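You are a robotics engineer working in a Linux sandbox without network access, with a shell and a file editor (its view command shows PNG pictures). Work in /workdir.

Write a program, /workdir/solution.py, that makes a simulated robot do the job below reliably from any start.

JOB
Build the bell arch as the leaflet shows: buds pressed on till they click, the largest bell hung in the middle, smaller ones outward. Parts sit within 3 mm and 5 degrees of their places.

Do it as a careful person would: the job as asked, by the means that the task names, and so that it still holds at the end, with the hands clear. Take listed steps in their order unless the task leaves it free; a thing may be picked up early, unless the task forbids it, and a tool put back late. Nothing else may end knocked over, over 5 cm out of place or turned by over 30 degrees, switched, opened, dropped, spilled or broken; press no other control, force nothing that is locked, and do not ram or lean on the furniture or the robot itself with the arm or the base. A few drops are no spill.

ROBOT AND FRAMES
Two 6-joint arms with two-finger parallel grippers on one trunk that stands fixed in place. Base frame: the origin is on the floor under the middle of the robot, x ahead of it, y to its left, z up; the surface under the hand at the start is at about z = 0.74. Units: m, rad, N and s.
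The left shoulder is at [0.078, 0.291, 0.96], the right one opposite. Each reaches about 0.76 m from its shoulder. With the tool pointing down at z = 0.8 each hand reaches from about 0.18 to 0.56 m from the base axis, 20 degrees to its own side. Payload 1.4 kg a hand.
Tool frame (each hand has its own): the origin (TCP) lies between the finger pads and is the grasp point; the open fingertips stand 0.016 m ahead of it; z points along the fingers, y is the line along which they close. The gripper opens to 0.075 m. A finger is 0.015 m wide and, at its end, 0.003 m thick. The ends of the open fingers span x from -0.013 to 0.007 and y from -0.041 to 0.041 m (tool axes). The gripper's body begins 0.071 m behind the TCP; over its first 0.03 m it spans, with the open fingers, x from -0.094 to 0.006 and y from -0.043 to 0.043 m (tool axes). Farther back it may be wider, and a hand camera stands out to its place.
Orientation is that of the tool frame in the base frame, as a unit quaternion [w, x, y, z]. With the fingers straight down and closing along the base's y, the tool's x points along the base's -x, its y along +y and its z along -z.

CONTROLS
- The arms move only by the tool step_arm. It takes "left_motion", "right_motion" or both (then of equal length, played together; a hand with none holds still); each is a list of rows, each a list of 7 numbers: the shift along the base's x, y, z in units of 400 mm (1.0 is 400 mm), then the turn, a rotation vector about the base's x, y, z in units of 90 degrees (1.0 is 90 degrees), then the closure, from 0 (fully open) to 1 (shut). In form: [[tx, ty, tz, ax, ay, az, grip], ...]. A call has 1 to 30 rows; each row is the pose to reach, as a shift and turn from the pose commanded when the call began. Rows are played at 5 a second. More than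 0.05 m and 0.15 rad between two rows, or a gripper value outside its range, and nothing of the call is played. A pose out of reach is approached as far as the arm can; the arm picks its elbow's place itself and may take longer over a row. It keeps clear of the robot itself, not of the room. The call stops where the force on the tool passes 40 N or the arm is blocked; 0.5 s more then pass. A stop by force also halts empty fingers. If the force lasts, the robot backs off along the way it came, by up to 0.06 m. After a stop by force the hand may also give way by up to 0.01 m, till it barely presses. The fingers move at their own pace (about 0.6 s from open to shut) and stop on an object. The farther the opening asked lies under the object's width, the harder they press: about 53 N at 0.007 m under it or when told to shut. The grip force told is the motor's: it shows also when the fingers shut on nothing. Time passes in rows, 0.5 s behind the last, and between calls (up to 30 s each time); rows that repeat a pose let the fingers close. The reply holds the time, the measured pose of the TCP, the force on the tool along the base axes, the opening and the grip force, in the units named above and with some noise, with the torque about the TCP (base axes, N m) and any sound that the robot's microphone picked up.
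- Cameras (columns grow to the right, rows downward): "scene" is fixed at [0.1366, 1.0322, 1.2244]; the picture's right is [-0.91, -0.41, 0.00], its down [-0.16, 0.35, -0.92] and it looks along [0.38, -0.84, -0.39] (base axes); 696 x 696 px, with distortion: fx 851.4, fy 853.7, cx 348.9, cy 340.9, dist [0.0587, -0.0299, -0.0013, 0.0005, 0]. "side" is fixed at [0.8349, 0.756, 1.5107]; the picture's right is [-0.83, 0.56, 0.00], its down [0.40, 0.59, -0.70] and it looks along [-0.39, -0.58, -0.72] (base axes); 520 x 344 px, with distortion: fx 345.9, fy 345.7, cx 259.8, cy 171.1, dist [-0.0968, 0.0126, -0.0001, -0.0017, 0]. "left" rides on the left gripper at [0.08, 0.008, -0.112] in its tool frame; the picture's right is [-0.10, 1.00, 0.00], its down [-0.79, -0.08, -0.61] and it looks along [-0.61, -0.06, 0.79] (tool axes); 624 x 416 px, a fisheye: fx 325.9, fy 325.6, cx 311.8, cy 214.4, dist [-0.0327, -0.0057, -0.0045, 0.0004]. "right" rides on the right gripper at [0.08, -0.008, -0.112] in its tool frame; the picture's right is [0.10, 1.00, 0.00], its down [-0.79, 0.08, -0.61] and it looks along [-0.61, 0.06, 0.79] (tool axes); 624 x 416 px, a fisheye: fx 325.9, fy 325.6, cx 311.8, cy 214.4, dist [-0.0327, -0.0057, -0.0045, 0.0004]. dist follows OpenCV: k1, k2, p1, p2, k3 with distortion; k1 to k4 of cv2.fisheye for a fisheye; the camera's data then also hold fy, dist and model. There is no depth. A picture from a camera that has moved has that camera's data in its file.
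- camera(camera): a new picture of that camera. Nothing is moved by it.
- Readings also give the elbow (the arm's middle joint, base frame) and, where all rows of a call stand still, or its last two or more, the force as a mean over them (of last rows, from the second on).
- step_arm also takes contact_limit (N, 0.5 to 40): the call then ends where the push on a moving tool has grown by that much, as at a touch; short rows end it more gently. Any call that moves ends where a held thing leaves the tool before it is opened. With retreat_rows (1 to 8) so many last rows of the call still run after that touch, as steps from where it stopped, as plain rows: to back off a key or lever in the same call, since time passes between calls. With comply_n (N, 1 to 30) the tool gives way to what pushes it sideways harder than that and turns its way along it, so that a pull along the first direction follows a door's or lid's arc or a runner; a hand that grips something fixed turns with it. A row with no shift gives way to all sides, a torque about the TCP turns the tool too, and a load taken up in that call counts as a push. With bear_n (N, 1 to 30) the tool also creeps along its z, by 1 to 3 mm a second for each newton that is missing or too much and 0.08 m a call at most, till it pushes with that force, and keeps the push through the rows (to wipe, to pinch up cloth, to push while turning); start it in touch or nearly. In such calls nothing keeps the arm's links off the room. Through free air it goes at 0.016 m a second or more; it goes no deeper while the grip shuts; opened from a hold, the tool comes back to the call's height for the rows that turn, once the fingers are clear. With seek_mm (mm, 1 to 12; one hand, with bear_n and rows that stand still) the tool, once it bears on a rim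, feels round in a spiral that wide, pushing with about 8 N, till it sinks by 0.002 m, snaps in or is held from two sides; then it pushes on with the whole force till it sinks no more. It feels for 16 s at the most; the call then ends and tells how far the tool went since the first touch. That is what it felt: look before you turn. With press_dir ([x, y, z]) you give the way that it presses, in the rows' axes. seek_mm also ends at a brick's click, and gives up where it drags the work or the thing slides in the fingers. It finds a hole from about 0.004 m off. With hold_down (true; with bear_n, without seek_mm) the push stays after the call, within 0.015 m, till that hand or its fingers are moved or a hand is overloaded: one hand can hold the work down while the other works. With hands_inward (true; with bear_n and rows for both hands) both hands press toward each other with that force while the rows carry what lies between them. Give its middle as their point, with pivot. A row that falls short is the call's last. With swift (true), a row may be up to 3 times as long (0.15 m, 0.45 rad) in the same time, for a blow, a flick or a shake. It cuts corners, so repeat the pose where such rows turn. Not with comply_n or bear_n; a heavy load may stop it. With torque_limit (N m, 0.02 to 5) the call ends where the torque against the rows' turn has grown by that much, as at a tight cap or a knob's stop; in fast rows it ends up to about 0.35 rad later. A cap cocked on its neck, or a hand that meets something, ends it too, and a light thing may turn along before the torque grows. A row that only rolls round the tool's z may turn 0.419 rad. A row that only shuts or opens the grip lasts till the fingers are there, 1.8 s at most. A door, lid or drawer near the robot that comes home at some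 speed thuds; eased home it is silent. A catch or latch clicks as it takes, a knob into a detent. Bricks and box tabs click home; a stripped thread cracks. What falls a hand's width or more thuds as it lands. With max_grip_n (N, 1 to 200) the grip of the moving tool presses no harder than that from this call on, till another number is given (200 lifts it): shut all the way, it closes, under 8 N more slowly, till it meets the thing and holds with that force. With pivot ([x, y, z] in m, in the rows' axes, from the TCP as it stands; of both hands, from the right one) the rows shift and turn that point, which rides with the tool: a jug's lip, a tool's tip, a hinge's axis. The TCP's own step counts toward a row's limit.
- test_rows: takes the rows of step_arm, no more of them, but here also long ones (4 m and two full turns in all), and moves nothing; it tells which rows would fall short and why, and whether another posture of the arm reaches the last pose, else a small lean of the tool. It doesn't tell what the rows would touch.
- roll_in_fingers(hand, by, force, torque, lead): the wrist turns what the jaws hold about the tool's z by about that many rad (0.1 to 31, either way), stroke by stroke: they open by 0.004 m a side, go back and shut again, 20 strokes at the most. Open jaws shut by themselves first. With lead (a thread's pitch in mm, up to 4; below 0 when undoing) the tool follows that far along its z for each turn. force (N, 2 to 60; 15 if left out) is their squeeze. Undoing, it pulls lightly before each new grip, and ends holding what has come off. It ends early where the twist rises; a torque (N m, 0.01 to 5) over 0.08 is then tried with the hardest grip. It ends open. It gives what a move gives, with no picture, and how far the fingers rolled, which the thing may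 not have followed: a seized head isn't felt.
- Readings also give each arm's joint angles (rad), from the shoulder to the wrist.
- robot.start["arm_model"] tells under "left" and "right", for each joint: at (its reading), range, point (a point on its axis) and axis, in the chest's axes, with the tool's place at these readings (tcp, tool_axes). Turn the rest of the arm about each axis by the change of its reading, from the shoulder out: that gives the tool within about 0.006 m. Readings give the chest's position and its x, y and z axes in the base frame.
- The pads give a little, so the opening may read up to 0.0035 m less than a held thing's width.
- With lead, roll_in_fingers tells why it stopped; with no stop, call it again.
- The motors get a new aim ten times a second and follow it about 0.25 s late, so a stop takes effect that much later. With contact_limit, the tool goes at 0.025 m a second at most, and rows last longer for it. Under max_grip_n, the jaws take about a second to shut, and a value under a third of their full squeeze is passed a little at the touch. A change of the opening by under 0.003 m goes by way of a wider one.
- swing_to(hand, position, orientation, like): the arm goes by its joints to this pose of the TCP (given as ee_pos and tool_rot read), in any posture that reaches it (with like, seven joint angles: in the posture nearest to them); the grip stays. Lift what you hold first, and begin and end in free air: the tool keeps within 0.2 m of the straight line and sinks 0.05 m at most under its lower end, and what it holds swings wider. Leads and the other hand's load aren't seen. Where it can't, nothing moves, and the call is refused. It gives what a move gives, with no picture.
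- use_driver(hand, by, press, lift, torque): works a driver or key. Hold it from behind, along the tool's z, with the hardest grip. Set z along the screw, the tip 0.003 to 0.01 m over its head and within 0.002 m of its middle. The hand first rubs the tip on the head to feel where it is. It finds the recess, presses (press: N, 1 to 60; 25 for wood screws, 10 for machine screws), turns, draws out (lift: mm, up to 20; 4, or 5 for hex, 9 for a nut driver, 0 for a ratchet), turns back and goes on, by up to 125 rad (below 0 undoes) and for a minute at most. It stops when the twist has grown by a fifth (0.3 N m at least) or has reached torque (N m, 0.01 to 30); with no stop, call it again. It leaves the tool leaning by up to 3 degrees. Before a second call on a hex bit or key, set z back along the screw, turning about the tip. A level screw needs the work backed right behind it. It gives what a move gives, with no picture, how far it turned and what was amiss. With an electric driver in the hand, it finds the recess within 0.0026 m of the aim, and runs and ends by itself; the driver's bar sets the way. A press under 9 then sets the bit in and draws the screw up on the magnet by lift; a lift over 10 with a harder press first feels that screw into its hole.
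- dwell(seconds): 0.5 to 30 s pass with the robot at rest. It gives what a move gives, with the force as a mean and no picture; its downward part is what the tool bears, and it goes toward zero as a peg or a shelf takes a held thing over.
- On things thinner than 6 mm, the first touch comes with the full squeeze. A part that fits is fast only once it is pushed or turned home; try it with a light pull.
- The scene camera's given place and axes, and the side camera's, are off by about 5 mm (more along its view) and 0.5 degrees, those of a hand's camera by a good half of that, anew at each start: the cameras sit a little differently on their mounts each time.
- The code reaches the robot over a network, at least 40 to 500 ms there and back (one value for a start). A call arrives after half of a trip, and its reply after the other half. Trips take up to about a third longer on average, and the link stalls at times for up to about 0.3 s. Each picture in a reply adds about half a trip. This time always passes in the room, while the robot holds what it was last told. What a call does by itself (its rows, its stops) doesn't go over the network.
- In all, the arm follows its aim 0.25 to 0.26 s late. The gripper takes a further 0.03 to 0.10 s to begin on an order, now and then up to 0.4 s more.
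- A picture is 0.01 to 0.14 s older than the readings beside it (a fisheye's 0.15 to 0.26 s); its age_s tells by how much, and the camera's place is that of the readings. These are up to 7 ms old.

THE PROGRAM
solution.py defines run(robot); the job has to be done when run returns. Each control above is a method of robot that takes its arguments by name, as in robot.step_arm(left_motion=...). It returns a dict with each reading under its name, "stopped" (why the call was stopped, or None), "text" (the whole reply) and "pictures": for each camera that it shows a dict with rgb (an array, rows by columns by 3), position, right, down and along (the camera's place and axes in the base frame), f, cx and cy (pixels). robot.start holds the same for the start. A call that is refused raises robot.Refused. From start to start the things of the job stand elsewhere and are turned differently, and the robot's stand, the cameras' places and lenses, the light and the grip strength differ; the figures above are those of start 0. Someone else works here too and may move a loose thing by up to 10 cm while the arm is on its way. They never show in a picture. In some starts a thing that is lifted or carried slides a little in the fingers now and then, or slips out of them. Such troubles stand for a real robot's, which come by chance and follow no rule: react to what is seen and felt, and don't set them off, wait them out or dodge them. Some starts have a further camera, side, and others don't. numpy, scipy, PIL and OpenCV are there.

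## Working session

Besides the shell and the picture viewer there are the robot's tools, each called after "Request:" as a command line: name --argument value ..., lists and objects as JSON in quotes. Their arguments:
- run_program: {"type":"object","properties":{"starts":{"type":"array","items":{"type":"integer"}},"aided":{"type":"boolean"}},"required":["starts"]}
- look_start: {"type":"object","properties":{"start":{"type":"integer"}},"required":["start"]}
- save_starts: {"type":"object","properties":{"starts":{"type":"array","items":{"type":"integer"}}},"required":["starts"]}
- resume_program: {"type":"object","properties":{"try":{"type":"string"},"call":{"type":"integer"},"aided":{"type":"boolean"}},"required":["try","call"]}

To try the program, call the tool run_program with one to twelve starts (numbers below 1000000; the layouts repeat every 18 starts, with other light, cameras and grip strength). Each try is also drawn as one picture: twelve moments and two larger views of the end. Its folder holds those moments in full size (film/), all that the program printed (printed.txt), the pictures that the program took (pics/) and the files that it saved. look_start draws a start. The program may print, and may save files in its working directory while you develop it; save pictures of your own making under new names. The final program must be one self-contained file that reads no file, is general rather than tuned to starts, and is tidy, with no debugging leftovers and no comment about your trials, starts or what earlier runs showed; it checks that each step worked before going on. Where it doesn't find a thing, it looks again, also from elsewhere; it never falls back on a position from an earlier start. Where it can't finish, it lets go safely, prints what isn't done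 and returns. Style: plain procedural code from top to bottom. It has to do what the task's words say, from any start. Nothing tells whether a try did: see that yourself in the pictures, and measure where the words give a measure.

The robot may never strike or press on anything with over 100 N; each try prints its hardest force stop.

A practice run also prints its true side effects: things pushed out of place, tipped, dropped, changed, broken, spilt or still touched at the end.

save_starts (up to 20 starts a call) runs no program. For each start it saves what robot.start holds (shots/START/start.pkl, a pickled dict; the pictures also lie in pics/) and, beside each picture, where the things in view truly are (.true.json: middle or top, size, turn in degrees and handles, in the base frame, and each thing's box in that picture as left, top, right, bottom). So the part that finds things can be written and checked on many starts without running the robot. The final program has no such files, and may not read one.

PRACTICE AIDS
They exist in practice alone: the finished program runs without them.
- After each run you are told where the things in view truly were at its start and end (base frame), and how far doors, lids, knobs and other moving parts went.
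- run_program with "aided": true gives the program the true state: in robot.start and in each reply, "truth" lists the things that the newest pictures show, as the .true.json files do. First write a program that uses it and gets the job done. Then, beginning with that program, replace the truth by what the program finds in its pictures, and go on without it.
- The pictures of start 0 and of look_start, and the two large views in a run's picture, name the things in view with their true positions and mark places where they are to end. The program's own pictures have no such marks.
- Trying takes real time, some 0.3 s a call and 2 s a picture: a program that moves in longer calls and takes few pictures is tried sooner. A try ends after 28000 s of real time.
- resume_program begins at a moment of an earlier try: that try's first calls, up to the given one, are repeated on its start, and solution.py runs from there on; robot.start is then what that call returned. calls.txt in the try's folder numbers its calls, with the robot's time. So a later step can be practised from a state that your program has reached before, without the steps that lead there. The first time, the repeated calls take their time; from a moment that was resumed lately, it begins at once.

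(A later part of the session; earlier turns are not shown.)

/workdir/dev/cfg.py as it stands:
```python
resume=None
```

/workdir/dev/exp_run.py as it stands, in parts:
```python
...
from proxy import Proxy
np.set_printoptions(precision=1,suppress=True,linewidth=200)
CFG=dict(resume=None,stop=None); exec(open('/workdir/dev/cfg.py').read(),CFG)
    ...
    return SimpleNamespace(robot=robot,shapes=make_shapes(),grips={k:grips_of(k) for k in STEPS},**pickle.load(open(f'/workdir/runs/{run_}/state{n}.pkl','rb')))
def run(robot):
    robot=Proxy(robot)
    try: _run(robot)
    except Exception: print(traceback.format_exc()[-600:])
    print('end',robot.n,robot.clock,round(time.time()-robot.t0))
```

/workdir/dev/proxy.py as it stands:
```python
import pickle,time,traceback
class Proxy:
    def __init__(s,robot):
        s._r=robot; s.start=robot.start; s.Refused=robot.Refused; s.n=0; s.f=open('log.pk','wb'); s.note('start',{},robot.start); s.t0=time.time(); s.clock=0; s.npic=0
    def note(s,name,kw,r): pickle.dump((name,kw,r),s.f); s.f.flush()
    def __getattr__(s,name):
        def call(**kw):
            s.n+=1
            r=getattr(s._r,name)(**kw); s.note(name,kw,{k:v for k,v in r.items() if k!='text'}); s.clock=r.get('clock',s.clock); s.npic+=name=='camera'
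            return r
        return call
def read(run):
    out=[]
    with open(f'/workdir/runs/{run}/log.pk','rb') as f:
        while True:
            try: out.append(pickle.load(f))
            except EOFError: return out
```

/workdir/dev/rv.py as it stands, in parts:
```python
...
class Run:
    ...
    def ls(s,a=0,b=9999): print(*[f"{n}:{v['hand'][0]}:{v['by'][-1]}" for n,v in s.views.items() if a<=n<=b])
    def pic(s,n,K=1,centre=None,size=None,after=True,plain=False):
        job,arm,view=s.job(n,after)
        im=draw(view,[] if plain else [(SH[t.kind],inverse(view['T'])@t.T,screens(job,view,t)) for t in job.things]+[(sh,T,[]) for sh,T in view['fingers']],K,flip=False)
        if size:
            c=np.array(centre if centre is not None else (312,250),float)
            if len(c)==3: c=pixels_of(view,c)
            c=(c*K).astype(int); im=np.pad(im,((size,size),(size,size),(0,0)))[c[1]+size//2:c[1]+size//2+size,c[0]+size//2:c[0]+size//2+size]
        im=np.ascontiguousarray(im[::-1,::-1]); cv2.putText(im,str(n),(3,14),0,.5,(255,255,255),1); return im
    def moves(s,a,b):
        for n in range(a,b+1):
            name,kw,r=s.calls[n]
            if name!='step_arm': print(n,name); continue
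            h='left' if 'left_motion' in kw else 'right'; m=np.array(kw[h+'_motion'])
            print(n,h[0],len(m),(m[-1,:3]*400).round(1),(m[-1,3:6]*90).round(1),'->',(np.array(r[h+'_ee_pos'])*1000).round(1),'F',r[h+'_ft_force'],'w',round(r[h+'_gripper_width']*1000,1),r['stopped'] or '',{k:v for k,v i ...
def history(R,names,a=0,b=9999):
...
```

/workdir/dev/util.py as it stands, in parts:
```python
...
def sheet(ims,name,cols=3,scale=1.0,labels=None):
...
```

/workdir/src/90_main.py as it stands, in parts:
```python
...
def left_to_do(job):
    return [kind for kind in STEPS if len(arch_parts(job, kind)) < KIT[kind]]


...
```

Request:
run_program --starts '[0,1,2,3,6,11]' --aided true

```text
start 0: the program ran to its end; ended at 572 s after 300 calls; force stops 0; side effects: none; picture: runs/009_start0/film.png
truly, at the start (base frame, m): rosewood plinth middle [0.481, 0.198, 0.775], turned -90.0 degrees; turned post middle [0.562, 0.586, 0.847], turned -155.0 degrees; turned post middle [0.398, -0.205, 0.847], turned -97.0 degrees; lintel middle [0.326, 0.198, 0.799], turned -90.0 degrees; tiny brass bell middle [0.311, -0.052, 0.78], turned -90.0 degrees; small brass bell middle [0.633, 0.5, 0.748], turned -94.0 degrees; medium brass bell middle [0.627, -0.156, 0.75], turned 82.0 degrees; large brass bell middle [0.446, 0.565, 0.789], turned -78.0 degrees; medium brass bell middle [0.419, 0.445, 0.786], turned -21.0 degrees; small brass bell middle [0.363, -0.058, 0.783], turned 144.0 degrees; tiny brass bell middle [0.343, -0.231, 0.78], turned 163.0 degrees; brass bud middle [0.555, 0.435, 0.778], turned 67.0 degrees; brass bud middle [0.282, -0.159, 0.778], turned -107.0 degrees; blue felt board middle [0.411, 0.198, 0.755], turned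 -90.0 degrees
truly, at the end (base frame, m): rosewood plinth middle [0.481, 0.199, 0.775], turned -90.0 degrees; turned post middle [0.788, 0.584, 0.755], turned 157.0 degrees; turned post middle [0.499, 0.034, 0.862], turned -158.0 degrees; lintel middle [0.326, 0.198, 0.799], turned -90.0 degrees; tiny brass bell middle [0.311, -0.052, 0.78], turned -90.0 degrees; small brass bell middle [0.633, 0.5, 0.748], turned -94.0 degrees; medium brass bell middle [0.627, -0.156, 0.75], turned 82.0 degrees; large brass bell middle [0.446, 0.565, 0.789], turned -78.0 degrees; medium brass bell middle [0.419, 0.445, 0.786], turned -21.0 degrees; small brass bell middle [0.363, -0.058, 0.783], turned 144.0 degrees; tiny brass bell middle [0.343, -0.231, 0.78], turned 163.0 degrees; brass bud middle [0.555, 0.435, 0.778], turned 67.0 degrees; brass bud middle [0.282, -0.159, 0.778], turned -107.0 degrees; blue felt board middle [0.411, 0.198, 0.755], turned -90.0 degrees
found [('lea', 0), ('pli', 64), ('lin', 63), ('pos', 59), ('pos', 57), ('bud', 50), ('med', 53), ('bud', 53), ('tin', 49), ('lar', 49), ('med', 47), ('tin', 47), ('sma', 46)] missing ['small']
#28 t45 r129 post goal 1 left belly 44 p0.0 m0.4 from [560. 589. 839.]
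  take [-0.1 -0.7 -0.8] 0.0 0.65
#39 t91 r175 post goal -1 left belly 44 p0.0 m0.4 from [ 398. -205.  839.]
  take [-0.2  0.3 -1.2] 0.0 0.62
#51 t112 r199 post goal -1 right belly 44 p0.0 m0.4 from [ 398. -204.  841.]
#69 t156 r253 post goal 1 left belly 44 p0.0 m0.5 from [560. 586. 841.]
#85 t191 r300 post goal -1 right belly 65 p0.0 m0.5 from [ 407. -337.  753.]
#94 t218 r333 post goal -1 right belly 65 p0.0 m0.5 from [ 410. -337.  752.]
#103 t241 r365 post goal -1 right belly 65 p0.0 m0.5 from [ 408. -336.  753.]
  take [-0.5 -0.1  1.1] 25.2 0.4
  failed 0.0252 []
#135 t307 r468 post goal -1 right belly 65 p0.0 m0.5 from [ 435. -316.  752.]
#138 t314 r480 post goal -1 right belly 65 p0.0 m0.5 from [ 428. -315.  757.]
  take [-0.5 -0.5 -0.1] 25.4 0.42
  lower 0 0 False [-3.1 -3.   0.6] [-3.8 -2.1  5.9] []
  lower 1 0 False [-2.3 -3.   2. ] [-4.9 -3.6  6.2] []
  lower -1 0 False [ 0.4 -2.2  2.5] [-4.2 -2.1  7. ] []
  lower 2 0 False [-2.  -2.8  0.8] [-2.2 -0.8  5.9] []
  lower -2 0 False [-4.  -2.1  2.7] [-5.3 -2.1  4. ] []
  lower 0 1 False [-1.2 -1.9  2.2] [-3.5 -3.2  4.9] []
  lower 0 -1 False [-2.3 -3.2  2.6] [-4.4 -2.5  5.1] []
  lower 1 1 False [-1.  -3.9  1.5] [-4.  -2.   5.5] []
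  lower -1 -1 True [2.5 1.9 6.1] [-0.6  0.   2.9] []
  home -0.5 [1.4 0.7 0.5] [-2.  -3.2  5.6]
  home -0.4 [ 0.3 -1.6  0.4] [-2.2 -4.9  7.3]
  down -0.0
  check post 0.74 174 [-0.9 -2.9 -0.1] [-0.3  0.1  0. ]
no move post
no move post
Not done: 1 of 2 post
Not done: 1 of 1 lintel
Not done: 2 of 2 bud
Not done: 1 of 1 large
Not done: 2 of 2 medium
Not done: 2 of 2 small
Not done: 2 of 2 tiny
end 300 572.0 925

start 1: the program ran to its end; ended at 1005 s after 569 calls; force stops 0; side effects: none; picture: runs/009_start1/film.png
truly, at the start (base frame, m): rosewood plinth middle [0.446, 0.08, 0.775], turned -87.0 degrees; turned post middle [0.428, 0.489, 0.847], turned -4.0 degrees; turned post middle [0.525, -0.202, 0.847], turned 152.0 degrees; lintel middle [0.292, 0.039, 0.79], turned 93.0 degrees; tiny brass bell middle [0.301, -0.189, 0.78], turned 151.0 degrees; small brass bell middle [0.346, 0.446, 0.783], turned -150.0 degrees; medium brass bell middle [0.417, -0.296, 0.786], turned 168.0 degrees; large brass bell middle [0.577, 0.35, 0.752], turned 75.0 degrees; medium brass bell middle [0.264, 0.414, 0.786], turned -101.0 degrees; small brass bell middle [0.592, -0.063, 0.748], turned -98.0 degrees; tiny brass bell middle [0.362, -0.299, 0.78], turned 160.0 degrees; brass bud middle [0.234, 0.307, 0.778], turned 89.0 degrees; brass bud middle [0.282, -0.324, 0.778], turned 61.0 degrees; blue felt board middle [0.376, 0.076, 0.755], turned -87.0 degrees
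truly, at the end (base frame, m): rosewood plinth middle [0.446, 0.08, 0.775], turned -87.0 degrees; turned post middle [0.454, 0.246, 0.863], turned -42.0 degrees; turned post middle [0.472, -0.084, 0.863], turned 165.0 degrees; lintel middle [0.441, 0.079, 0.95], turned -87.0 degrees; tiny brass bell middle [0.417, 0.207, 0.909], turned -85.0 degrees; small brass bell middle [0.419, 0.165, 0.907], turned -86.0 degrees; medium brass bell middle [0.426, 0.036, 0.904], turned 94.0 degrees; large brass bell middle [0.424, 0.079, 0.901], turned 94.0 degrees; medium brass bell middle [0.422, 0.121, 0.904], turned -87.0 degrees; small brass bell middle [0.428, -0.008, 0.907], turned -89.0 degrees; tiny brass bell middle [0.431, -0.05, 0.91], turned 93.0 degrees; brass bud middle [0.452, 0.246, 0.961], turned 103.0 degrees; brass bud middle [0.47, -0.084, 0.961], turned -157.0 degrees
.]
#288 t514 r938 large rest left skirt 121 p0.0 m0.9 from [563. 355. 763.]
#290 t524 r960 large rest left skirt 142 p0.0 m1.0 from [565. 354. 759.]
  take [ 1.6  0.1 -0.3] 42.6 0.67
#311 t561 r1019 large goal 0 left skirt 93 p12.0 m0.5 from [367. 342. 776.]
#313 t566 r1037 large rest left skirt 93 p0.0 m1.1 from [363. 338. 773.]
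  take [-3.5 -0.8 -0.3] 39.4 0.55
#332 t599 r1096 large goal 0 left skirt 86 p0.0 m0.7 from [284. 280. 775.]
  take [-0.2 -0.5  0.1] 43.5 0.56
  hang [-0.6  0.1 -1.3]
  check large 0.49 161 [3.3 0.5 2.2] [-0.2  0.4 -1.8]
#356 t648 r1169 medium goal -1 right ring 30 p0.0 m0.4 from [ 418. -298.  771.]
  take [-0.   0.1  1.3] 23.0 0.69
  hang [-0.7 -0.1  0.5]
  check medium 0.6 158 [ 1.1  0.3 -0.7] [ 0.2 -0.3  0.2]
#383 t695 r1249 medium rest left ring 10 p0.0 m0.6 from [265. 413. 770.]
  take [-1.5 -1.2  0.2] 21.4 0.58
#401 t727 r1303 medium goal 1 left ring 30 p0.0 m0.4 from [285. 220. 771.]
  take [-1.3  0.2  0.7] 21.4 0.67
  hang [ 0.2 -0.3  0.7]
  check medium 0.62 146 [ 4.  -0.6 -2.4] [-0.7  0.3  1.9]
#424 t758 r1360 small goal 2 left ring 30 p0.0 m0.4 from [346. 447. 770.]
  take [-0.4  0.7 -0.7] 23.4 0.74
  hang [-0.4  0.1 -0.1]
  check small 0.61 140 [ 2.5 -0.  -1.7] [ 0.4  1.7 -0.3]
#449 t796 r1433 small rest left skirt -58 p-19.5 m1.1 from [ 343. -136.  772.]
  take [-1.6  1.1 -2.3] 30.4 0.59
#475 t852 r1515 small goal -2 right ring 40 p0.0 m0.4 from [339.  40. 771.]
  take [ 0.6 -0.4 -0.3] 21.4 0.74
  hang [ 0.4  0.  -1.1]
  check small 0.58 132 [ 0.5 -0.3 -0.3] [ 0.4 -1.1 -6.1]
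#501 t886 r1564 tiny goal -3 right ring 40 p0.0 m0.4 from [ 301. -190.  769.]
  take [-1.  -0.2 -0.7] 29.4 0.79
#512 t903 r1583 tiny goal 3 left ring 40 p0.0 m0.4 from [ 303. -187.  771.]
  take [-1.1  0.1 -1.4] 21.4 0.79
  hang [-0.8  1.1 -0.3]
  check tiny 0.69 131 [ 1.1 -0.2 -0.5] [ 0.4 -1.3  2.3]
#538 t952 r1640 tiny goal -3 right ring 40 p0.0 m0.4 from [ 362. -300.  768.]
  take [-1.8 -0.2 -0.1] 23.4 0.76
  hang [-0.1 -1.   0.1]
  check tiny 0.58 133 [ 1.8  1.  -0.2] [-1.6 -0.1  1.4]
  lean 0.47 [-0.2  0.2 -0.5] 0.1417460539741283
  check small 0.66 116 [ 2.5  2.7 -0.9] [-0.2  1.1  1.9]
  check large 0.68 168 [ 0.5 -0.  -0.6] [ 1.1 -2.7 -0.4]
  check tiny 0.57 103 [ 2.7  2.3 -2.3] [-1.3  1.   1.6]
  check tiny 0.57 46 [ 1.1  6.  -1.7] [-13.   -0.5   4.6]
  check medium 0.55 106 [-1.8 -2.   2.8] [ 1.4 -2.2 -0.1]
  check medium 0.4 73 [-1.2 -1.6  1.4] [ 3.7 -3.6 -0.7]
  check small 0.56 106 [-0.2 -0.4  0.7] [ 1.2 -1.6 -1.3]
end 569 1004.8 1710

start 2: the program ran to its end; ended at 584 s after 272 calls; force stops 0; side effects: none; picture: runs/009_start2/film.png
truly, at the start (base frame, m): rosewood plinth middle [0.459, 0.2, 0.775], turned 101.0 degrees; turned post middle [0.526, 0.557, 0.847], turned 60.0 degrees; turned post middle [0.432, -0.178, 0.847], turned 116.0 degrees; lintel middle [0.29, 0.209, 0.799], turned -90.0 degrees; tiny brass bell middle [0.289, -0.066, 0.78], turned -146.0 degrees; small brass bell middle [0.286, 0.511, 0.783], turned 148.0 degrees; medium brass bell middle [0.492, -0.192, 0.786], turned 3.0 degrees; large brass bell middle [0.457, 0.701, 0.752], turned -4.0 degrees; medium brass bell middle [0.347, 0.562, 0.786], turned -80.0 degrees; small brass bell middle [0.274, -0.012, 0.783], turned 115.0 degrees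; tiny brass bell middle [0.355, -0.21, 0.78], turned -50.0 degrees; brass bud middle [0.426, 0.548, 0.778], turned 46.0 degrees; brass bud middle [0.568, -0.093, 0.75], turned 76.0 degrees; blue felt board middle [0.374, 0.21, 0.755], turned -90.0 degrees
truly, at the end (base frame, m): rosewood plinth middle [0.459, 0.2, 0.775], turned 101.0 degrees; turned post middle [0.41, 0.359, 0.862], turned 40.0 degrees; turned post middle [0.537, -0.168, 0.768], turned -89.0 degrees; lintel middle [0.29, 0.209, 0.799], turned -90.0 degrees; tiny brass bell middle [0.289, -0.066, 0.78], turned -146.0 degrees; small brass bell middle [0.286, 0.511, 0.783], turned 148.0 degrees; medium brass bell middle [0.492, -0.192, 0.786], turned 3.0 degrees; large brass bell middle [0.457, 0.701, 0.752], turned -4.0 degrees; medium brass bell middle [0.347, 0.562, 0.786], turned -80.0 degrees; small brass bell middle [0.274, -0.012, 0.783], turned 115.0 degrees; tiny brass bell middle [0.355, -0.21, 0.78], turned -50.0 degrees; brass bud middle [0.426, 0.548, 0.778], turned 46.0 degrees; brass bud middle [0.569, -0.09, 0.75], turned 103.0 degrees; blue felt board middle [0.374, 0.21, 0.755], turned -90.0 degrees
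found [('lea', 0), ('pli', 66), ('lin', 69), ('pos', 59), ('pos', 63), ('med', 53), ('sma', 52), ('bud', 56), ('bud', 54), ('tin', 53), ('lar', 57), ('med', 50), ('tin', 46), ('sma', 45)] missing []
#28 t45 r140 post goal -1 left pin 27 p0.0 m0.1 from [527. 560. 837.]
  take [-0.2  0.   0.3] 8.7 0.49
  lower 0 0 False [-7.9 -1.5  0.4] [-4.4  0.1 10.7] []
  lower 1 0 False [-3.8 -0.9  0.4] [-4.1 -0.3 11.4] []
  lower -1 0 True [ 0.1 -0.3  7. ] [-2.9 -1.1  0. ] []
  home 0.1 [-0.2 -0.9 -0.1] [4.4 1.9 2.3]
  home -1.6 [0.2 0.1 1.6] [-1.2  1.2  8.3]
  down 0.1
  check post 0.66 202 [-0.2  0.2  0.3] [ 0.1 -0.2 -0. ]
#87 t149 r300 post goal 1 right belly 44 p0.0 m0.4 from [ 433. -178.  838.]
  take [-1.2  0.4  0.7] 0.0 0.71
#97 t167 r315 post goal 1 left belly 44 p0.0 m0.4 from [ 430. -178.  842.]
no move post
Not done: 1 of 2 post
Not done: 1 of 1 lintel
Not done: 2 of 2 bud
Not done: 1 of 1 large
Not done: 2 of 2 medium
Not done: 2 of 2 small
Not done: 2 of 2 tiny
end 272 583.7 875

start 3: the program ran to its end; ended at 1947 s after 1010 calls; force stops 0; side effects: none; picture: runs/009_start3/film.png
truly, at the start (base frame, m): rosewood plinth middle [0.383, 0.059, 0.775], turned -91.0 degrees; turned post middle [0.532, 0.236, 0.755], turned 27.0 degrees; turned post middle [0.298, -0.05, 0.847], turned 146.0 degrees; lintel middle [0.229, 0.062, 0.799], turned -91.0 degrees; tiny brass bell middle [0.185, -0.188, 0.78], turned -114.0 degrees; small brass bell middle [0.463, 0.469, 0.783], turned -12.0 degrees; medium brass bell middle [0.339, -0.332, 0.786], turned 92.0 degrees; large brass bell middle [0.37, 0.515, 0.777], turned -119.0 degrees; medium brass bell middle [0.205, 0.353, 0.786], turned -48.0 degrees; small brass bell middle [0.324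, -0.184, 0.783], turned 37.0 degrees; tiny brass bell middle [0.273, -0.42, 0.747], turned -51.0 degrees; brass bud middle [0.271, 0.391, 0.778], turned 93.0 degrees; brass bud middle [0.481, -0.263, 0.76], turned -128.0 degrees; blue felt board middle [0.313, 0.06, 0.755], turned -91.0 degrees; bell arch leaflet middle [0.67, 0.253, 0.873], turned -74.0 degrees
truly, at the end (base frame, m): rosewood plinth middle [0.385, 0.059, 0.775], turned -91.0 degrees; turned post middle [0.407, 0.223, 0.862], turned 61.0 degrees; turned post middle [0.399, -0.107, 0.862], turned 126.0 degrees; lintel middle [0.383, 0.059, 0.95], turned -91.0 degrees; tiny brass bell middle [0.185, -0.189, 0.78], turned -114.0 degrees; small brass bell middle [0.463, 0.469, 0.783], turned -12.0 degrees; medium brass bell middle [0.363, 0.016, 0.905], turned 87.0 degrees; large brass bell middle [0.364, 0.059, 0.902], turned 88.0 degrees; medium brass bell middle [0.205, 0.353, 0.786], turned -48.0 degrees; small brass bell middle [0.324, -0.184, 0.783], turned 37.0 degrees; tiny brass bell middle [0.273, -0.42, 0.747], turned -51.0 degrees; brass bud middle [0.407, 0.224, 0.961], turned -51.0 degrees; brass bud middle [0.399, -0.107, 0.961], turned -38.0 degrees
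[-2.2  0.8 -1.7]
#674 t1042 r1859 medium goal -1 right ring 30 p0.0 m0.5 from [ 338. -333.  772.]
  take [-2.8  0.4 -0. ] 21.4 0.74
  hang [0.4 0.6 0.2]
  check medium 0.69 151 [-0.7 -0.2  0.6] [-0.2 -1.2 -1.2]
#697 t1083 r1898 medium rest left ring -10 p0.0 m0.8 from [205. 354. 772.]
#707 t1108 r1924 medium rest left skirt -20 p0.0 m0.8 from [204. 355. 771.]
#717 t1136 r1949 medium rest left skirt -37 p0.0 m0.8 from [204. 354. 773.]
#728 t1166 r1976 medium rest left skirt -37 p0.0 m0.8 from [204. 358. 772.]
#739 t1197 r2006 medium rest left skirt -20 p0.0 m0.8 from [204. 358. 772.]
#750 t1229 r2033 medium rest left skirt -20 p0.0 m0.8 from [204. 355. 772.]
#760 t1257 r2055 medium rest left skirt -20 p0.0 m0.8 from [203. 354. 773.]
#771 t1286 r2079 medium rest left skirt -37 p0.0 m0.8 from [204. 354. 772.]
#782 t1317 r2103 medium rest left skirt -20 p0.0 m0.8 from [204. 357. 771.]
#793 t1347 r2126 medium rest left ring -10 p0.0 m0.8 from [204. 355. 772.]
#804 t1376 r2151 medium rest left skirt -37 p0.0 m0.8 from [204. 355. 772.]
#815 t1406 r2174 medium rest left skirt -37 p0.0 m0.8 from [204. 357. 772.]
#826 t1436 r2199 medium rest left ring -10 p0.0 m0.8 from [204. 357. 771.]
#836 t1465 r2224 medium rest left ring -10 p0.0 m0.8 from [204. 355. 771.]
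#846 t1494 r2248 medium rest left skirt -20 p0.0 m0.8 from [203. 355. 772.]
#857 t1525 r2273 medium rest left ring -10 p0.0 m0.8 from [204. 355. 773.]
#868 t1555 r2298 medium rest left skirt -20 p0.0 m0.8 from [203. 355. 773.]
#879 t1586 r2326 medium rest left skirt -37 p0.0 m0.8 from [204. 355. 772.]
#890 t1616 r2351 medium rest left skirt -20 p0.0 m0.8 from [204. 358. 772.]
#901 t1646 r2375 medium rest left skirt -37 p0.0 m0.8 from [204. 354. 773.]
#911 t1674 r2397 medium rest left skirt -20 p0.0 m0.8 from [203. 358. 772.]
#921 t1701 r2420 medium rest left skirt -20 p0.0 m0.8 from [204. 354. 773.]
#932 t1730 r2443 medium rest left skirt -37 p0.0 m0.8 from [204. 355. 773.]
#943 t1760 r2468 medium rest left skirt -20 p0.0 m0.8 from [203. 359. 771.]
#954 t1790 r2493 medium rest left skirt -20 p0.0 m0.8 from [204. 354. 773.]
#964 t1817 r2516 medium rest left skirt -37 p0.0 m0.8 from [204. 354. 773.]
#975 t1848 r2540 medium rest left skirt -20 p0.0 m0.8 from [203. 359. 771.]
#986 t1877 r2564 medium rest left skirt -20 p0.0 m0.8 from [204. 356. 773.]
#997 t1907 r2588 medium rest left skirt -37 p0.0 m0.8 from [204. 354. 773.]
Not done: 1 of 2 medium
Not done: 2 of 2 small
Not done: 2 of 2 tiny
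end 1010 1947.3 2616

start 6: the program ran to its end; ended at 186 s after 114 calls; force stops 0; side effects: none; picture: runs/009_start6/film.png
truly, at the start (base frame, m): rosewood plinth middle [0.479, 0.091, 0.775], turned -91.0 degrees; turned post middle [0.368, 0.451, 0.847], turned 4.0 degrees; turned post middle [0.605, -0.265, 0.83], turned 6.0 degrees; lintel middle [0.324, 0.093, 0.799], turned -91.0 degrees; tiny brass bell middle [0.279, -0.181, 0.78], turned -167.0 degrees; small brass bell middle [0.267, 0.418, 0.783], turned 11.0 degrees; medium brass bell middle [0.399, -0.162, 0.786], turned 55.0 degrees; large brass bell middle [0.494, 0.583, 0.752], turned 175.0 degrees; medium brass bell middle [0.384, 0.38, 0.786], turned 99.0 degrees; small brass bell middle [0.392, 0.026, 0.783], turned -30.0 degrees; tiny brass bell middle [0.438, -0.25, 0.78], turned -122.0 degrees; brass bud middle [0.383, 0.557, 0.75], turned -5.0 degrees; brass bud middle [0.408, -0.33, 0.778], turned -107.0 degrees; blue felt board middle [0.409, 0.092, 0.755], turned -91.0 degrees
truly, at the end (base frame, m): rosewood plinth middle [0.479, 0.091, 0.775], turned -91.0 degrees; turned post middle [0.498, 0.256, 0.862], turned -27.0 degrees; turned post middle [0.605, -0.265, 0.83], turned 6.0 degrees; lintel middle [0.324, 0.092, 0.799], turned -91.0 degrees; tiny brass bell middle [0.279, -0.181, 0.78], turned -167.0 degrees; small brass bell middle [0.267, 0.418, 0.783], turned 11.0 degrees; medium brass bell middle [0.399, -0.162, 0.786], turned 55.0 degrees; large brass bell middle [0.494, 0.583, 0.752], turned 175.0 degrees; medium brass bell middle [0.385, 0.38, 0.786], turned 99.0 degrees; small brass bell middle [0.405, -0.109, 0.783], turned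 30.0 degrees; tiny brass bell middle [0.438, -0.25, 0.78], turned -122.0 degrees; brass bud middle [0.383, 0.557, 0.75], turned -5.0 degrees; brass bud middle [0.408, -0.33, 0.778], turned -107.0 degrees; blue felt board middle [0.409, 0.092, 0.755], turned -91.0 degrees; bell arch leaflet middle [0.772, 0.257, 0.873], turned -98.0 degrees
]
  lower 2 0 False [-0.6  0.8 -4.5] [-6.2  0.5 10. ] []
  lower -2 0 True [-1.1 -0.9  4.2] [0.3 1.4 1.9] []
  home 3.3 [-1.5  0.1 -3.3] [ 7.2 -0.4  2.2]
  home 3.0 [-1.8  0.3 -3. ] [ 2.7 -0.6  9.8]
  down 3.0
  check post 0.64 211 [-3.   1.4  4.6] [0.6 0.5 0. ]
#114 t186 r329 post goal -1 right pin 27 p0.0 m0.2 from [ 607. -265.  822.]
#114 t186 r329 post goal -1 right pin 27 p0.0 m0.2 from [ 607. -265.  822.]
#114 t186 r330 post goal -1 right pin 27 p0.0 m0.3 from [ 607. -265.  822.]
#114 t186 r330 post goal -1 right pin 27 p0.0 m0.3 from [ 607. -265.  822.]
#114 t186 r331 post goal -1 right pin 27 p0.0 m0.3 from [ 607. -265.  822.]
#114 t186 r331 post goal -1 right belly 44 p0.0 m0.4 from [ 607. -265.  822.]
#114 t186 r332 post goal -1 right belly 44 p0.0 m0.5 from [ 607. -265.  822.]
#114 t186 r333 post goal -1 right belly 44 p0.0 m0.5 from [ 607. -265.  822.]
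#114 t186 r333 post goal -1 right pin -43 p0.0 m0.5 from [ 607. -265.  822.]
#114 t186 r334 post goal -1 right pin -47 p0.0 m0.5 from [ 607. -265.  822.]
#114 t186 r335 post goal -1 right belly 44 p0.0 m0.5 from [ 607. -265.  822.]
#114 t186 r337 post goal -1 right belly 51 p0.0 m0.5 from [ 607. -265.  822.]
#114 t186 r339 post goal -1 right belly 44 p0.0 m0.5 from [ 607. -265.  822.]
#114 t186 r341 post goal -1 right belly 51 p0.0 m0.5 from [ 607. -265.  822.]
#114 t186 r345 post goal -1 right belly -37 p0.0 m0.7 from [ 607. -265.  822.]
#114 t186 r349 post goal -1 right belly -37 p0.0 m0.7 from [ 607. -265.  822.]
#114 t186 r354 post goal -1 right pin 27 p0.0 m0.8 from [ 607. -265.  822.]
#114 t186 r357 post rest right pin 50 p0.0 m0.8 from [ 607. -265.  822.]
#114 t186 r361 post rest right pin 50 p0.0 m0.8 from [ 607. -265.  822.]
#114 t186 r365 post rest right pin 50 p0.0 m0.8 from [ 607. -265.  822.]
#114 t186 r369 post rest right pin 50 p0.0 m0.8 from [ 607. -265.  822.]
#114 t186 r372 post goal -1 right pin 27 p0.0 m0.8 from [ 607. -265.  822.]
#114 t186 r377 post rest right pin 50 p0.0 m0.8 from [ 607. -265.  822.]
#114 t186 r381 post rest right pin 50 p0.0 m0.8 from [ 607. -265.  822.]
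#114 t186 r386 post goal -1 right pin 27 p0.0 m0.8 from [ 607. -265.  822.]
#114 t186 r392 post goal -1 right belly 44 p0.0 m0.9 from [ 607. -265.  822.]
#114 t186 r398 post goal -1 right belly 44 p0.0 m1.0 from [ 607. -265.  822.]
Not done: 1 of 2 post
Not done: 1 of 1 lintel
Not done: 2 of 2 bud
Not done: 1 of 1 large
Not done: 2 of 2 medium
Not done: 2 of 2 small
Not done: 2 of 2 tiny
end 114 186.0 398

start 11: the program ran to its end; ended at 1029 s after 629 calls; force stops 0; side effects: none; picture: runs/009_start11/film.png
truly, at the start (base frame, m): rosewood plinth middle [0.441, 0.044, 0.775], turned -87.0 degrees; turned post middle [0.531, 0.204, 0.83], turned 172.0 degrees; turned post middle [0.648, -0.187, 0.755], turned 92.0 degrees; lintel middle [0.278, 0.012, 0.792], turned 105.0 degrees; tiny brass bell middle [0.283, -0.214, 0.78], turned -87.0 degrees; small brass bell middle [0.354, 0.381, 0.783], turned -75.0 degrees; medium brass bell middle [0.521, -0.297, 0.786], turned 66.0 degrees; large brass bell middle [0.298, 0.361, 0.789], turned -93.0 degrees; medium brass bell middle [0.394, 0.273, 0.786], turned -108.0 degrees; small brass bell middle [0.238, -0.217, 0.783], turned 86.0 degrees; tiny brass bell middle [0.327, -0.384, 0.78], turned 17.0 degrees; brass bud middle [0.257, 0.418, 0.778], turned -139.0 degrees; brass bud middle [0.341, -0.336, 0.778], turned 3.0 degrees; blue felt board middle [0.371, 0.041, 0.755], turned -87.0 degrees
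truly, at the end (base frame, m): rosewood plinth middle [0.441, 0.044, 0.775], turned -87.0 degrees; turned post middle [0.449, 0.21, 0.863], turned 166.0 degrees; turned post middle [0.465, -0.12, 0.863], turned -171.0 degrees; lintel middle [0.435, 0.044, 0.95], turned -87.0 degrees; tiny brass bell middle [0.412, 0.172, 0.909], turned 91.0 degrees; small brass bell middle [0.414, 0.128, 0.907], turned -87.0 degrees; medium brass bell middle [0.42, 0.0, 0.904], turned 92.0 degrees; large brass bell middle [0.418, 0.043, 0.901], turned -87.0 degrees; medium brass bell middle [0.416, 0.086, 0.904], turned -87.0 degrees; small brass bell middle [0.422, -0.043, 0.907], turned -86.0 degrees; tiny brass bell middle [0.424, -0.086, 0.909], turned 92.0 degrees; brass bud middle [0.447, 0.21, 0.961], turned 72.0 degrees; brass bud middle [0.463, -0.12, 0.961], turned 165.0 degrees
rom [394. 272. 776.]
  take [-1.   0.8 -0.3] 21.9 0.76
  hang [ 0.5 -0.3  0.7]
  check medium 0.73 152 [-1.8 -0.1  1.2] [-0.5 -4.3  0. ]
#384 t617 r1111 small goal 2 left ring 30 p0.0 m0.4 from [354. 381. 769.]
  take [-1.6  0.1 -0.8] 21.9 0.75
  hang [-1.1 -0.8 -0.2]
  check small 0.57 134 [ 3.5  0.2 -1.6] [-1.5  0.9  3.6]
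#404 t646 r1159 small rest right ring 0 p0.0 m0.6 from [ 236. -219.  772.]
  take [ 1.  -0.3  1.9] 29.4 0.48
#414 t665 r1184 small rest right ring 0 p0.0 m0.8 from [ 237. -218.  770.]
  take [-0.4 -0.4  1. ] 21.9 0.5
#431 t695 r1228 small goal -2 right ring 30 p0.0 m0.4 from [ 378. -230.  769.]
  take [-2.2 -0.3 -0.3] 26.0 0.65
#441 t708 r1249 small goal -2 right ring 30 p0.0 m0.5 from [ 380. -230.  771.]
  take [-1.9 -0.3 -0.9] 29.0 0.67
#451 t720 r1269 small rest right ring 0 p0.0 m0.6 from [ 382. -230.  771.]
#459 t739 r1298 small rest right ring 0 p0.0 m0.6 from [ 382. -230.  769.]
#468 t765 r1335 small rest right ring 10 p0.0 m0.6 from [ 316. -231.  769.]
  take [0.7 0.3 0.9] 21.4 0.63
#488 t801 r1393 small goal -2 right ring 30 p0.0 m0.4 from [ 295. -116.  771.]
  take [-1.1 -0.7  0. ] 25.3 0.66
#498 t814 r1412 small goal -2 left ring 30 p0.0 m0.4 from [ 294. -114.  772.]
  take [ 0.6 -1.4  0. ] 21.4 0.73
  hang [ 0.2 -1.6  1.2]
  check small 0.54 137 [ 3.9  0.1 -2.4] [0.6 2.6 0.8]
#531 t869 r1504 tiny goal -3 right ring 40 p0.0 m0.5 from [ 326. -386.  768.]
  take [-0.5  0.1 -0. ] 28.8 0.64
#541 t888 r1523 tiny rest right ring 10 p0.0 m0.6 from [ 328. -387.  769.]
  take [-0.1 -0.3  1. ] 21.4 0.57
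#559 t915 r1564 tiny goal -3 right ring 40 p0.0 m0.4 from [ 381. -231.  768.]
  take [-1.3 -0.6 -0.2] 21.4 0.78
  hang [-1.2  1.2  0.2]
  check tiny 0.59 131 [ 2.3 -0.1 -0.6] [-0.3 -0.8 -0.4]
#582 t946 r1608 tiny rest right ring -10 p0.0 m0.6 from [ 281. -215.  770.]
  take [ 0.  -0.9  0. ] 21.9 0.35
#599 t974 r1649 tiny goal 3 left ring 40 p0.0 m0.4 from [290.   6. 771.]
  take [ 0.5 -0.3 -0.3] 21.6 0.8
  hang [-0.4 -0.1 -0.4]
  check tiny 0.66 127 [1.1 0.1 0. ] [ 2.6 -1.7 -2. ]
  lean 0.57 [-0.6 -0.2 -0.3] 0.17302401104607623
  check medium 0.54 123 [ 2.1 -0.9 -1.3] [-2.6 -2.8  3.1]
  check tiny 0.55 121 [ 2.1  0.3 -0.8] [ 2.6  0.  -5.4]
  check medium 0.59 84 [ 3.2 -3.7 -1.8] [ 0.6 -0.3 -2.5]
  check large 0.53 107 [ 0.4 -0.8  0. ] [ 0.3 -3.3  0.2]
  check small 0.62 130 [-0.5  0.2  0.8] [-1.5 -2.6 -0.4]
  check tiny 0.57 66 [ 0.3 -0.9  1.1] [ 0.2 -3.  -1. ]
  check small 0.54 75 [ 0.9 -1.5  0.2] [-0.2 -0.7  2.2]
end 629 1028.6 1718
```

```bash
cd /workdir
python - <<'EOF'
p='dev/exp_run.py'; s=open(p).read()
s=s.replace("np.set_printoptions(","import builtins; _dbg=open('dbg.txt','w')\ndef print(*a,**k):\n    builtins.print(*a,**dict(k,file=_dbg,flush=True))\n    if a and str(a[0]).startswith(('end','Traceback','EXC')): builtins.print(*a)\nnp.set_printoptions(",1)
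s=s.replace("except Exception: print(traceback.format_exc()[-600:])","except Exception: print('EXC',traceback.format_exc()[-600:])")
s=s.replace("def run(robot):","_left_to_do=left_to_do; _LEFT=[None]\ndef left_to_do(job):\n    _LEFT[0]=_left_to_do(job); return _LEFT[0]\ndef run(robot):")
s=s.replace("round(time.time()-robot.t0))\n","round(time.time()-robot.t0),'left',_LEFT[0])\n") if "round(time.time()-robot.t0))\n" in s else s
open(p,'w').write(s)
EOF
tail -5 dev/exp_run.py; awk 'NR%6==1' tmp/mem.txt | head -12; cd dev; python - <<'EOF'
from rv import *
R=Run('009_start0'); R.ls(28,100); R.moves(29,40)
history(R,['post'],28,100)
sheet([R.pic(n,1.5,size=460,centre=(312,170)) for n in list(R.views)[14:20]],'a',3,1)
EOF
```

```text
def run(robot):
    robot=Proxy(robot)
    try: _run(robot)
    except Exception: print('EXC',traceback.format_exc()[-600:])
    print('end',robot.n,robot.clock,round(time.time()-robot.t0),'left',_LEFT[0])
13:07:13 351 3633 0.00 1
13:10:13 1265 2719 0.17 13
13:13:13 1362 2622 0.78 13
13:16:14 1206 2777 0.71 11
13:19:14 1368 2616 0.11 11
13:22:14 1249 2734 0.09 11
13:25:14 1030 2954 0.42 9
13:28:14 853 3131 0.12 7
13:31:14 859 3125 0.05 7
13:34:14 862 3122 0.20 7
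13:37:14 905 3079 0.01 7
13:40:15 530 3454 0.14 3
28:r:survey 31:l:take 33:l:take 42:l:take 44:l:take 54:r:take 57:r:look_at 60:l:look_at 63:r:look_at 65:r:look_at 67:r:look_at 69:r:look_at 72:l:take 75:l:look_at 77:l:look_at 79:l:look_at 81:l:look_at 83:l:look_at 85:l:look_at 88:r:take 91:r:look_at 94:l:look_at 97:r:take 100:r:look_at
29 r 8 [-49.  -88.8  12.1] [ -2.9   1.7 -40.1] -> [ 207.6 -483.3 1017.5] F [-1.8, 1.8, -2.5] w 75.0   
30 l 12 [ 294.1  -10.5 -125.5] [ 21.8 -42.3   7.5] -> [511.4 565.8 882.9] F [0.1, 1.4, 3.1] w 46.0   
31 camera
32 l 6 [ 33.5  18.6 -24.2] [ 0.9 -1.5  2. ] -> [534.3 580.7 846.3] F [-6.6, -2.8, 1.0] w 46.0   
33 camera
34 l 3 [ 12.3   4.5 -12.5] [ 0.  -0.1  0.4] -> [548.5 587.  835.3] F [-5.8, -2.5, 0.8] w 46.0   
35 l 3 [ 2.9 10.5 -9.3] [-0.   0.2 -1.3] -> [555.4 595.3 830.7] F [-5.2, -3.1, 0.9] w 46.0   
36 l 3 [ -9.4  -6.8 -10.8] [-0.9  1.  -0.3] -> [552.6 593.4 825.6] F [1.4, -0.5, 1.3] w 46.0   
37 l 1 [3.2 1.9 4.1] [ 0.3 -0.6  0. ] -> [553.3 593.7 826.2] F [-0.9, 0.1, 1.4] w 0.0   {'max_grip_n': 200.0}
38 l 1 [0. 0. 0.] [ 0. -0.  0.] -> [554.1 594.1 826.8] F [0.7, 0.1, 1.5] w 46.5   {'max_grip_n': 200}
39 l 5 [-27.5 -22.5  44.8] [ 0.  -0.1  1.3] -> [528.4 575.8 853. ] F [5.2, 3.6, -2.2] w 46.5   
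40 l 30 [-160.9 -749.7   25.7] [ -1.4  -1.1 -92.1] -> [ 360.  -170.2  886.7] F [-3.4, 6.0, -0.4] w 46.5   
28 ned post [562, 586, 847] -155.0 0 | 28 ned post [398, -205, 847] -97.0 0 | 42 ned post [788, 584, 755] 157.0 90 | 54 ned post [413, -343, 755] -135.0 90 | 
```

View /workdir/tmp/a.png

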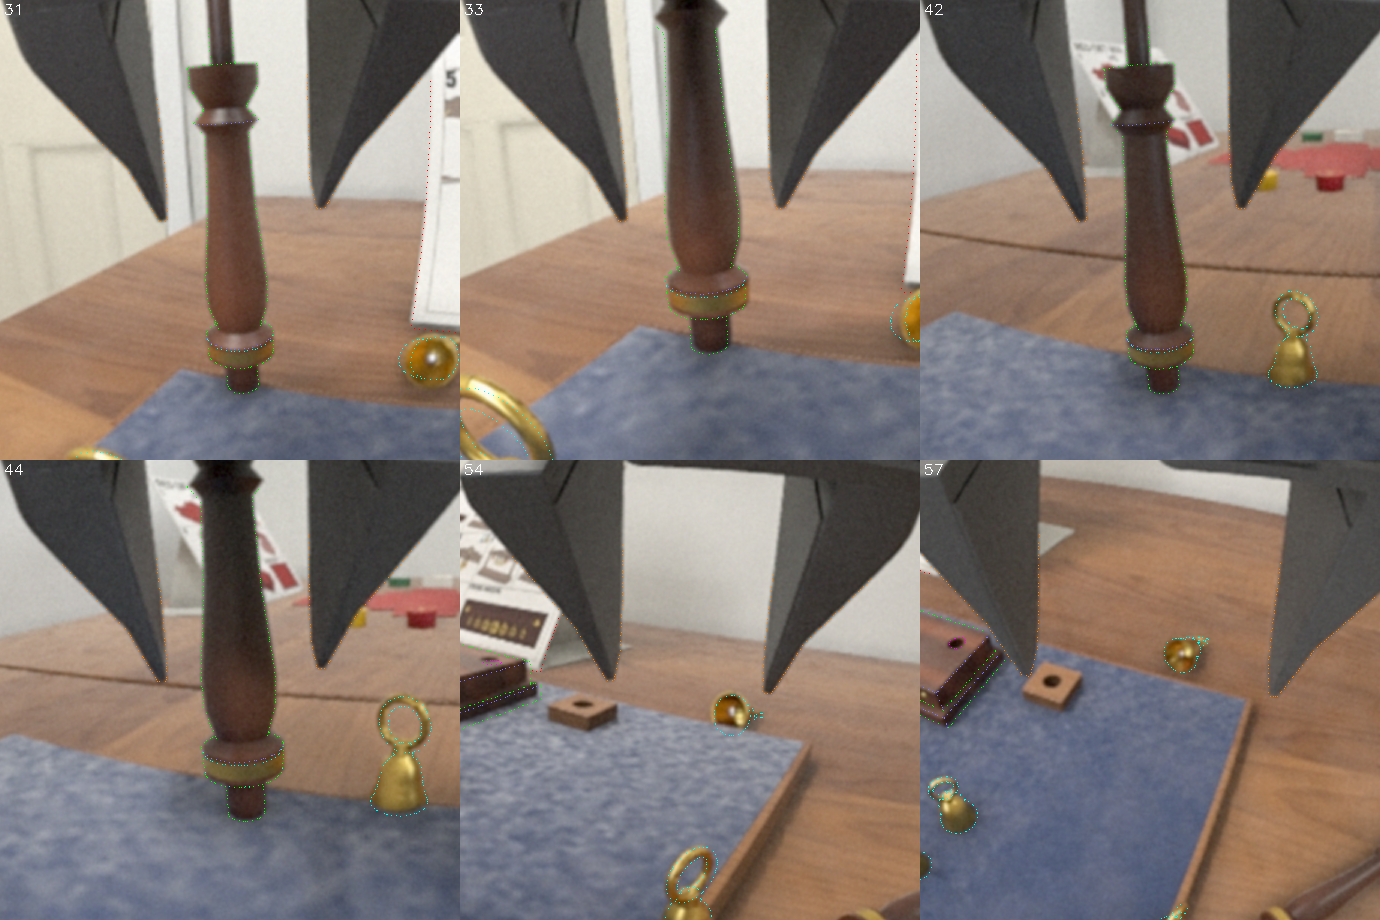

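```bash
cd /workdir/dev; python - <<'EOF'
from rv import *
R=Run('009_start3'); R.ls(697,730); R.moves(698,708)
ims=[R.pic(n,1,after=False) for n in R.views if 697<=n<=712][:4]
R=Run('009_start6'); R.ls(28,200); print(open('../runs/009_start6/printed.txt').read()[:1500]); R.moves(108,114)
ims+=[R.pic(n,1) for n in list(R.views)[-2:]]
sheet(ims,'a',2,1)
EOF
```

```text
697:r:put_in 700:l:take 703:l:look_at 707:r:look_at 710:l:take 713:l:look_at 717:r:look_at 721:l:take 724:l:look_at 728:r:look_at
698 r 21 [-139.4 -487.9   36.3] [ 11.9  31.9 -40.1] -> [ 208.8 -476.3 1020.2] F [3.2, -3.7, 2.1] w 33.4   
699 l 8 [   8.8 -112.3 -142.8] [-7.2  8.6 -6.3] -> [212.7 360.2 883.1] F [-0.9, 1.4, 1.6] w 40.6   
700 camera
701 l 4 [ 6.8 14.8 42.4] [ 2.1 -1.7 -0.9] -> [218.9 365.9 913.7] F [0.5, -1.4, -2.6] w 40.6   
702 l 7 [ 16.8 -15.7  -5.8] [  4.4  -8.7 -23.9] -> [237.5 353.5 916.4] F [3.1, 1.5, 0.7] w 74.6   
703 camera
704 l 7 [-29.4 123.1 104.3] [-0.7  1.9 30.9] -> [ 208.   473.7 1018.9] F [-1.8, -3.3, -3.3] w 74.6   
705 r 30 [  48.3  672.1 -123. ] [ 20.7 -36.8 145. ] -> [244.4 196.5 901.6] F [-3.7, -7.8, -2.5] w 74.6   
706 r 1 [0. 0. 0.] [0. 0. 0.] -> [245.6 198.1 904. ] F [-4.4, -7.3, -1.3] w 74.6   
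707 camera
708 r 30 [ -50.8 -674.1  122.9] [ -22.2   36.5 -146.8] -> [ 209.5 -475.6 1020.6] F [2.7, -2.1, 1.7] w 74.6   
28:r:survey 32:l:take 34:l:take 40:l:do_move 42:l:set_down 47:l:set_down 49:l:take 51:l:take 57:l:do_move 59:l:line_up 62:l:line_up 73:l:line_up 87:l:line_up 98:l:line_up 104:l:line_up 111:l:is_down 114:l:put_in
found [('lea', 0), ('pli', 72), ('lin', 64), ('pos', 67), ('pos', 58), ('sma', 55), ('bud', 63), ('bud', 62), ('sma', 51), ('lar', 59), ('med', 58), ('med', 53), ('tin', 49), ('tin', 48)] missing []
#28 t42 r126 small rest left ring 30 p0.0 m0.6 from [393.  26. 771.]
  take [ 1.6 -1.1 -0.1] 21.4 0.69
#47 t104 r198 post goal -1 right pin 27 p0.0 m0.1 from [ 607. -265.  822.]
#47 t104 r198 post goal 1 left pin 27 p0.0 m0.1 from [368. 452. 840.]
  take [-0.5 -0.5 -0. ] 8.6 0.7
  lower 0 0 False [-5.1 -0.3 -3.2] [-6.8  0.3  9.9] []
  lower 1 0 False [ 0.5  0.6 -3.9] [-4.3  0.3 10. ] []
  lower -1 0 False [-1.7 -0.4 -4.4] [-6.7  1.1  9.2] []
  lower 2 0 False [-0.6  0.8 -4.5] [-6.2  0.5 10. ] []
  lower -2 0 True [-1.1 -0.9  4.2] [0.3 1.4 1.9] []
  home 3.3 [-1.5  0.1 -3.3] [ 7.2 -0.4  2.2]
  home 3.0 [-1.8  0.3 -3. ] [ 2.7 -0.6  9.8]
  down 3.0
  check post 0.64 211 [-3.   1.4  4.6] [0.6 0.5 0. ]
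#114 t186 r329 post goal -1 right pin 27 p0.0 m0.2 from [ 607. -265.  822.]
#114 t186 r329 post goal -1 right pin 27 p0.0 m0.2 from [ 607. -265.  822.]
#114 t186 r330 post goal -1 right pin 27 p0.0 m0.3 from [ 607. -265.  822.]
#114 t186 r330 post goal -1 right pin 27 p0.0 m0.3 from [ 607. -265.  822.]
#114 t186 r331 post goal -1 right pin 27 p0.0 m0.3 from [ 607. -265.  822.]
#114 t186 r331 post goal -1 right belly 44 p0.0 m0.4 from [ 607. -265.  822.]
#114 t186 r332 post goal -1 right belly 44 p0.0 m0.5 from [ 607. -265.  822.]
#114 t186 r333 post goal -1 right belly 44 p0.0 m0.5 from 
108 l 5 [ -1.3   0.1 -28.7] [ 0.4  3.9 -0. ] -> [499.6 258.3 940.7] F [0.3, 1.4, 1.9] w 8.6   
109 l 5 [-4.3  2.4  4.5] [-2.4 -3.9  2. ] -> [495.2 259.9 927.4] F [7.2, -0.4, 2.2] w 8.6   
110 l 3 [ -2.9   0.2 -25.1] [ 0.2  2.6 -0. ] -> [494.9 259.9 927.4] F [2.7, -0.6, 9.8] w 8.6   
111 camera
112 l 1 [ 7.  -0.6 12.9] [-0.2 -2.   0. ] -> [496.2 259.3 923. ] F [-1.3, 0.8, 0.6] w 20.8   {'max_grip_n': 200}
113 l 5 [-22.6   5.2  57.5] [ 0.3 -2.  -1.4] -> [475.9 262.1 964.3] F [-0.7, -1.1, -3.8] w 20.8   
114 camera
```

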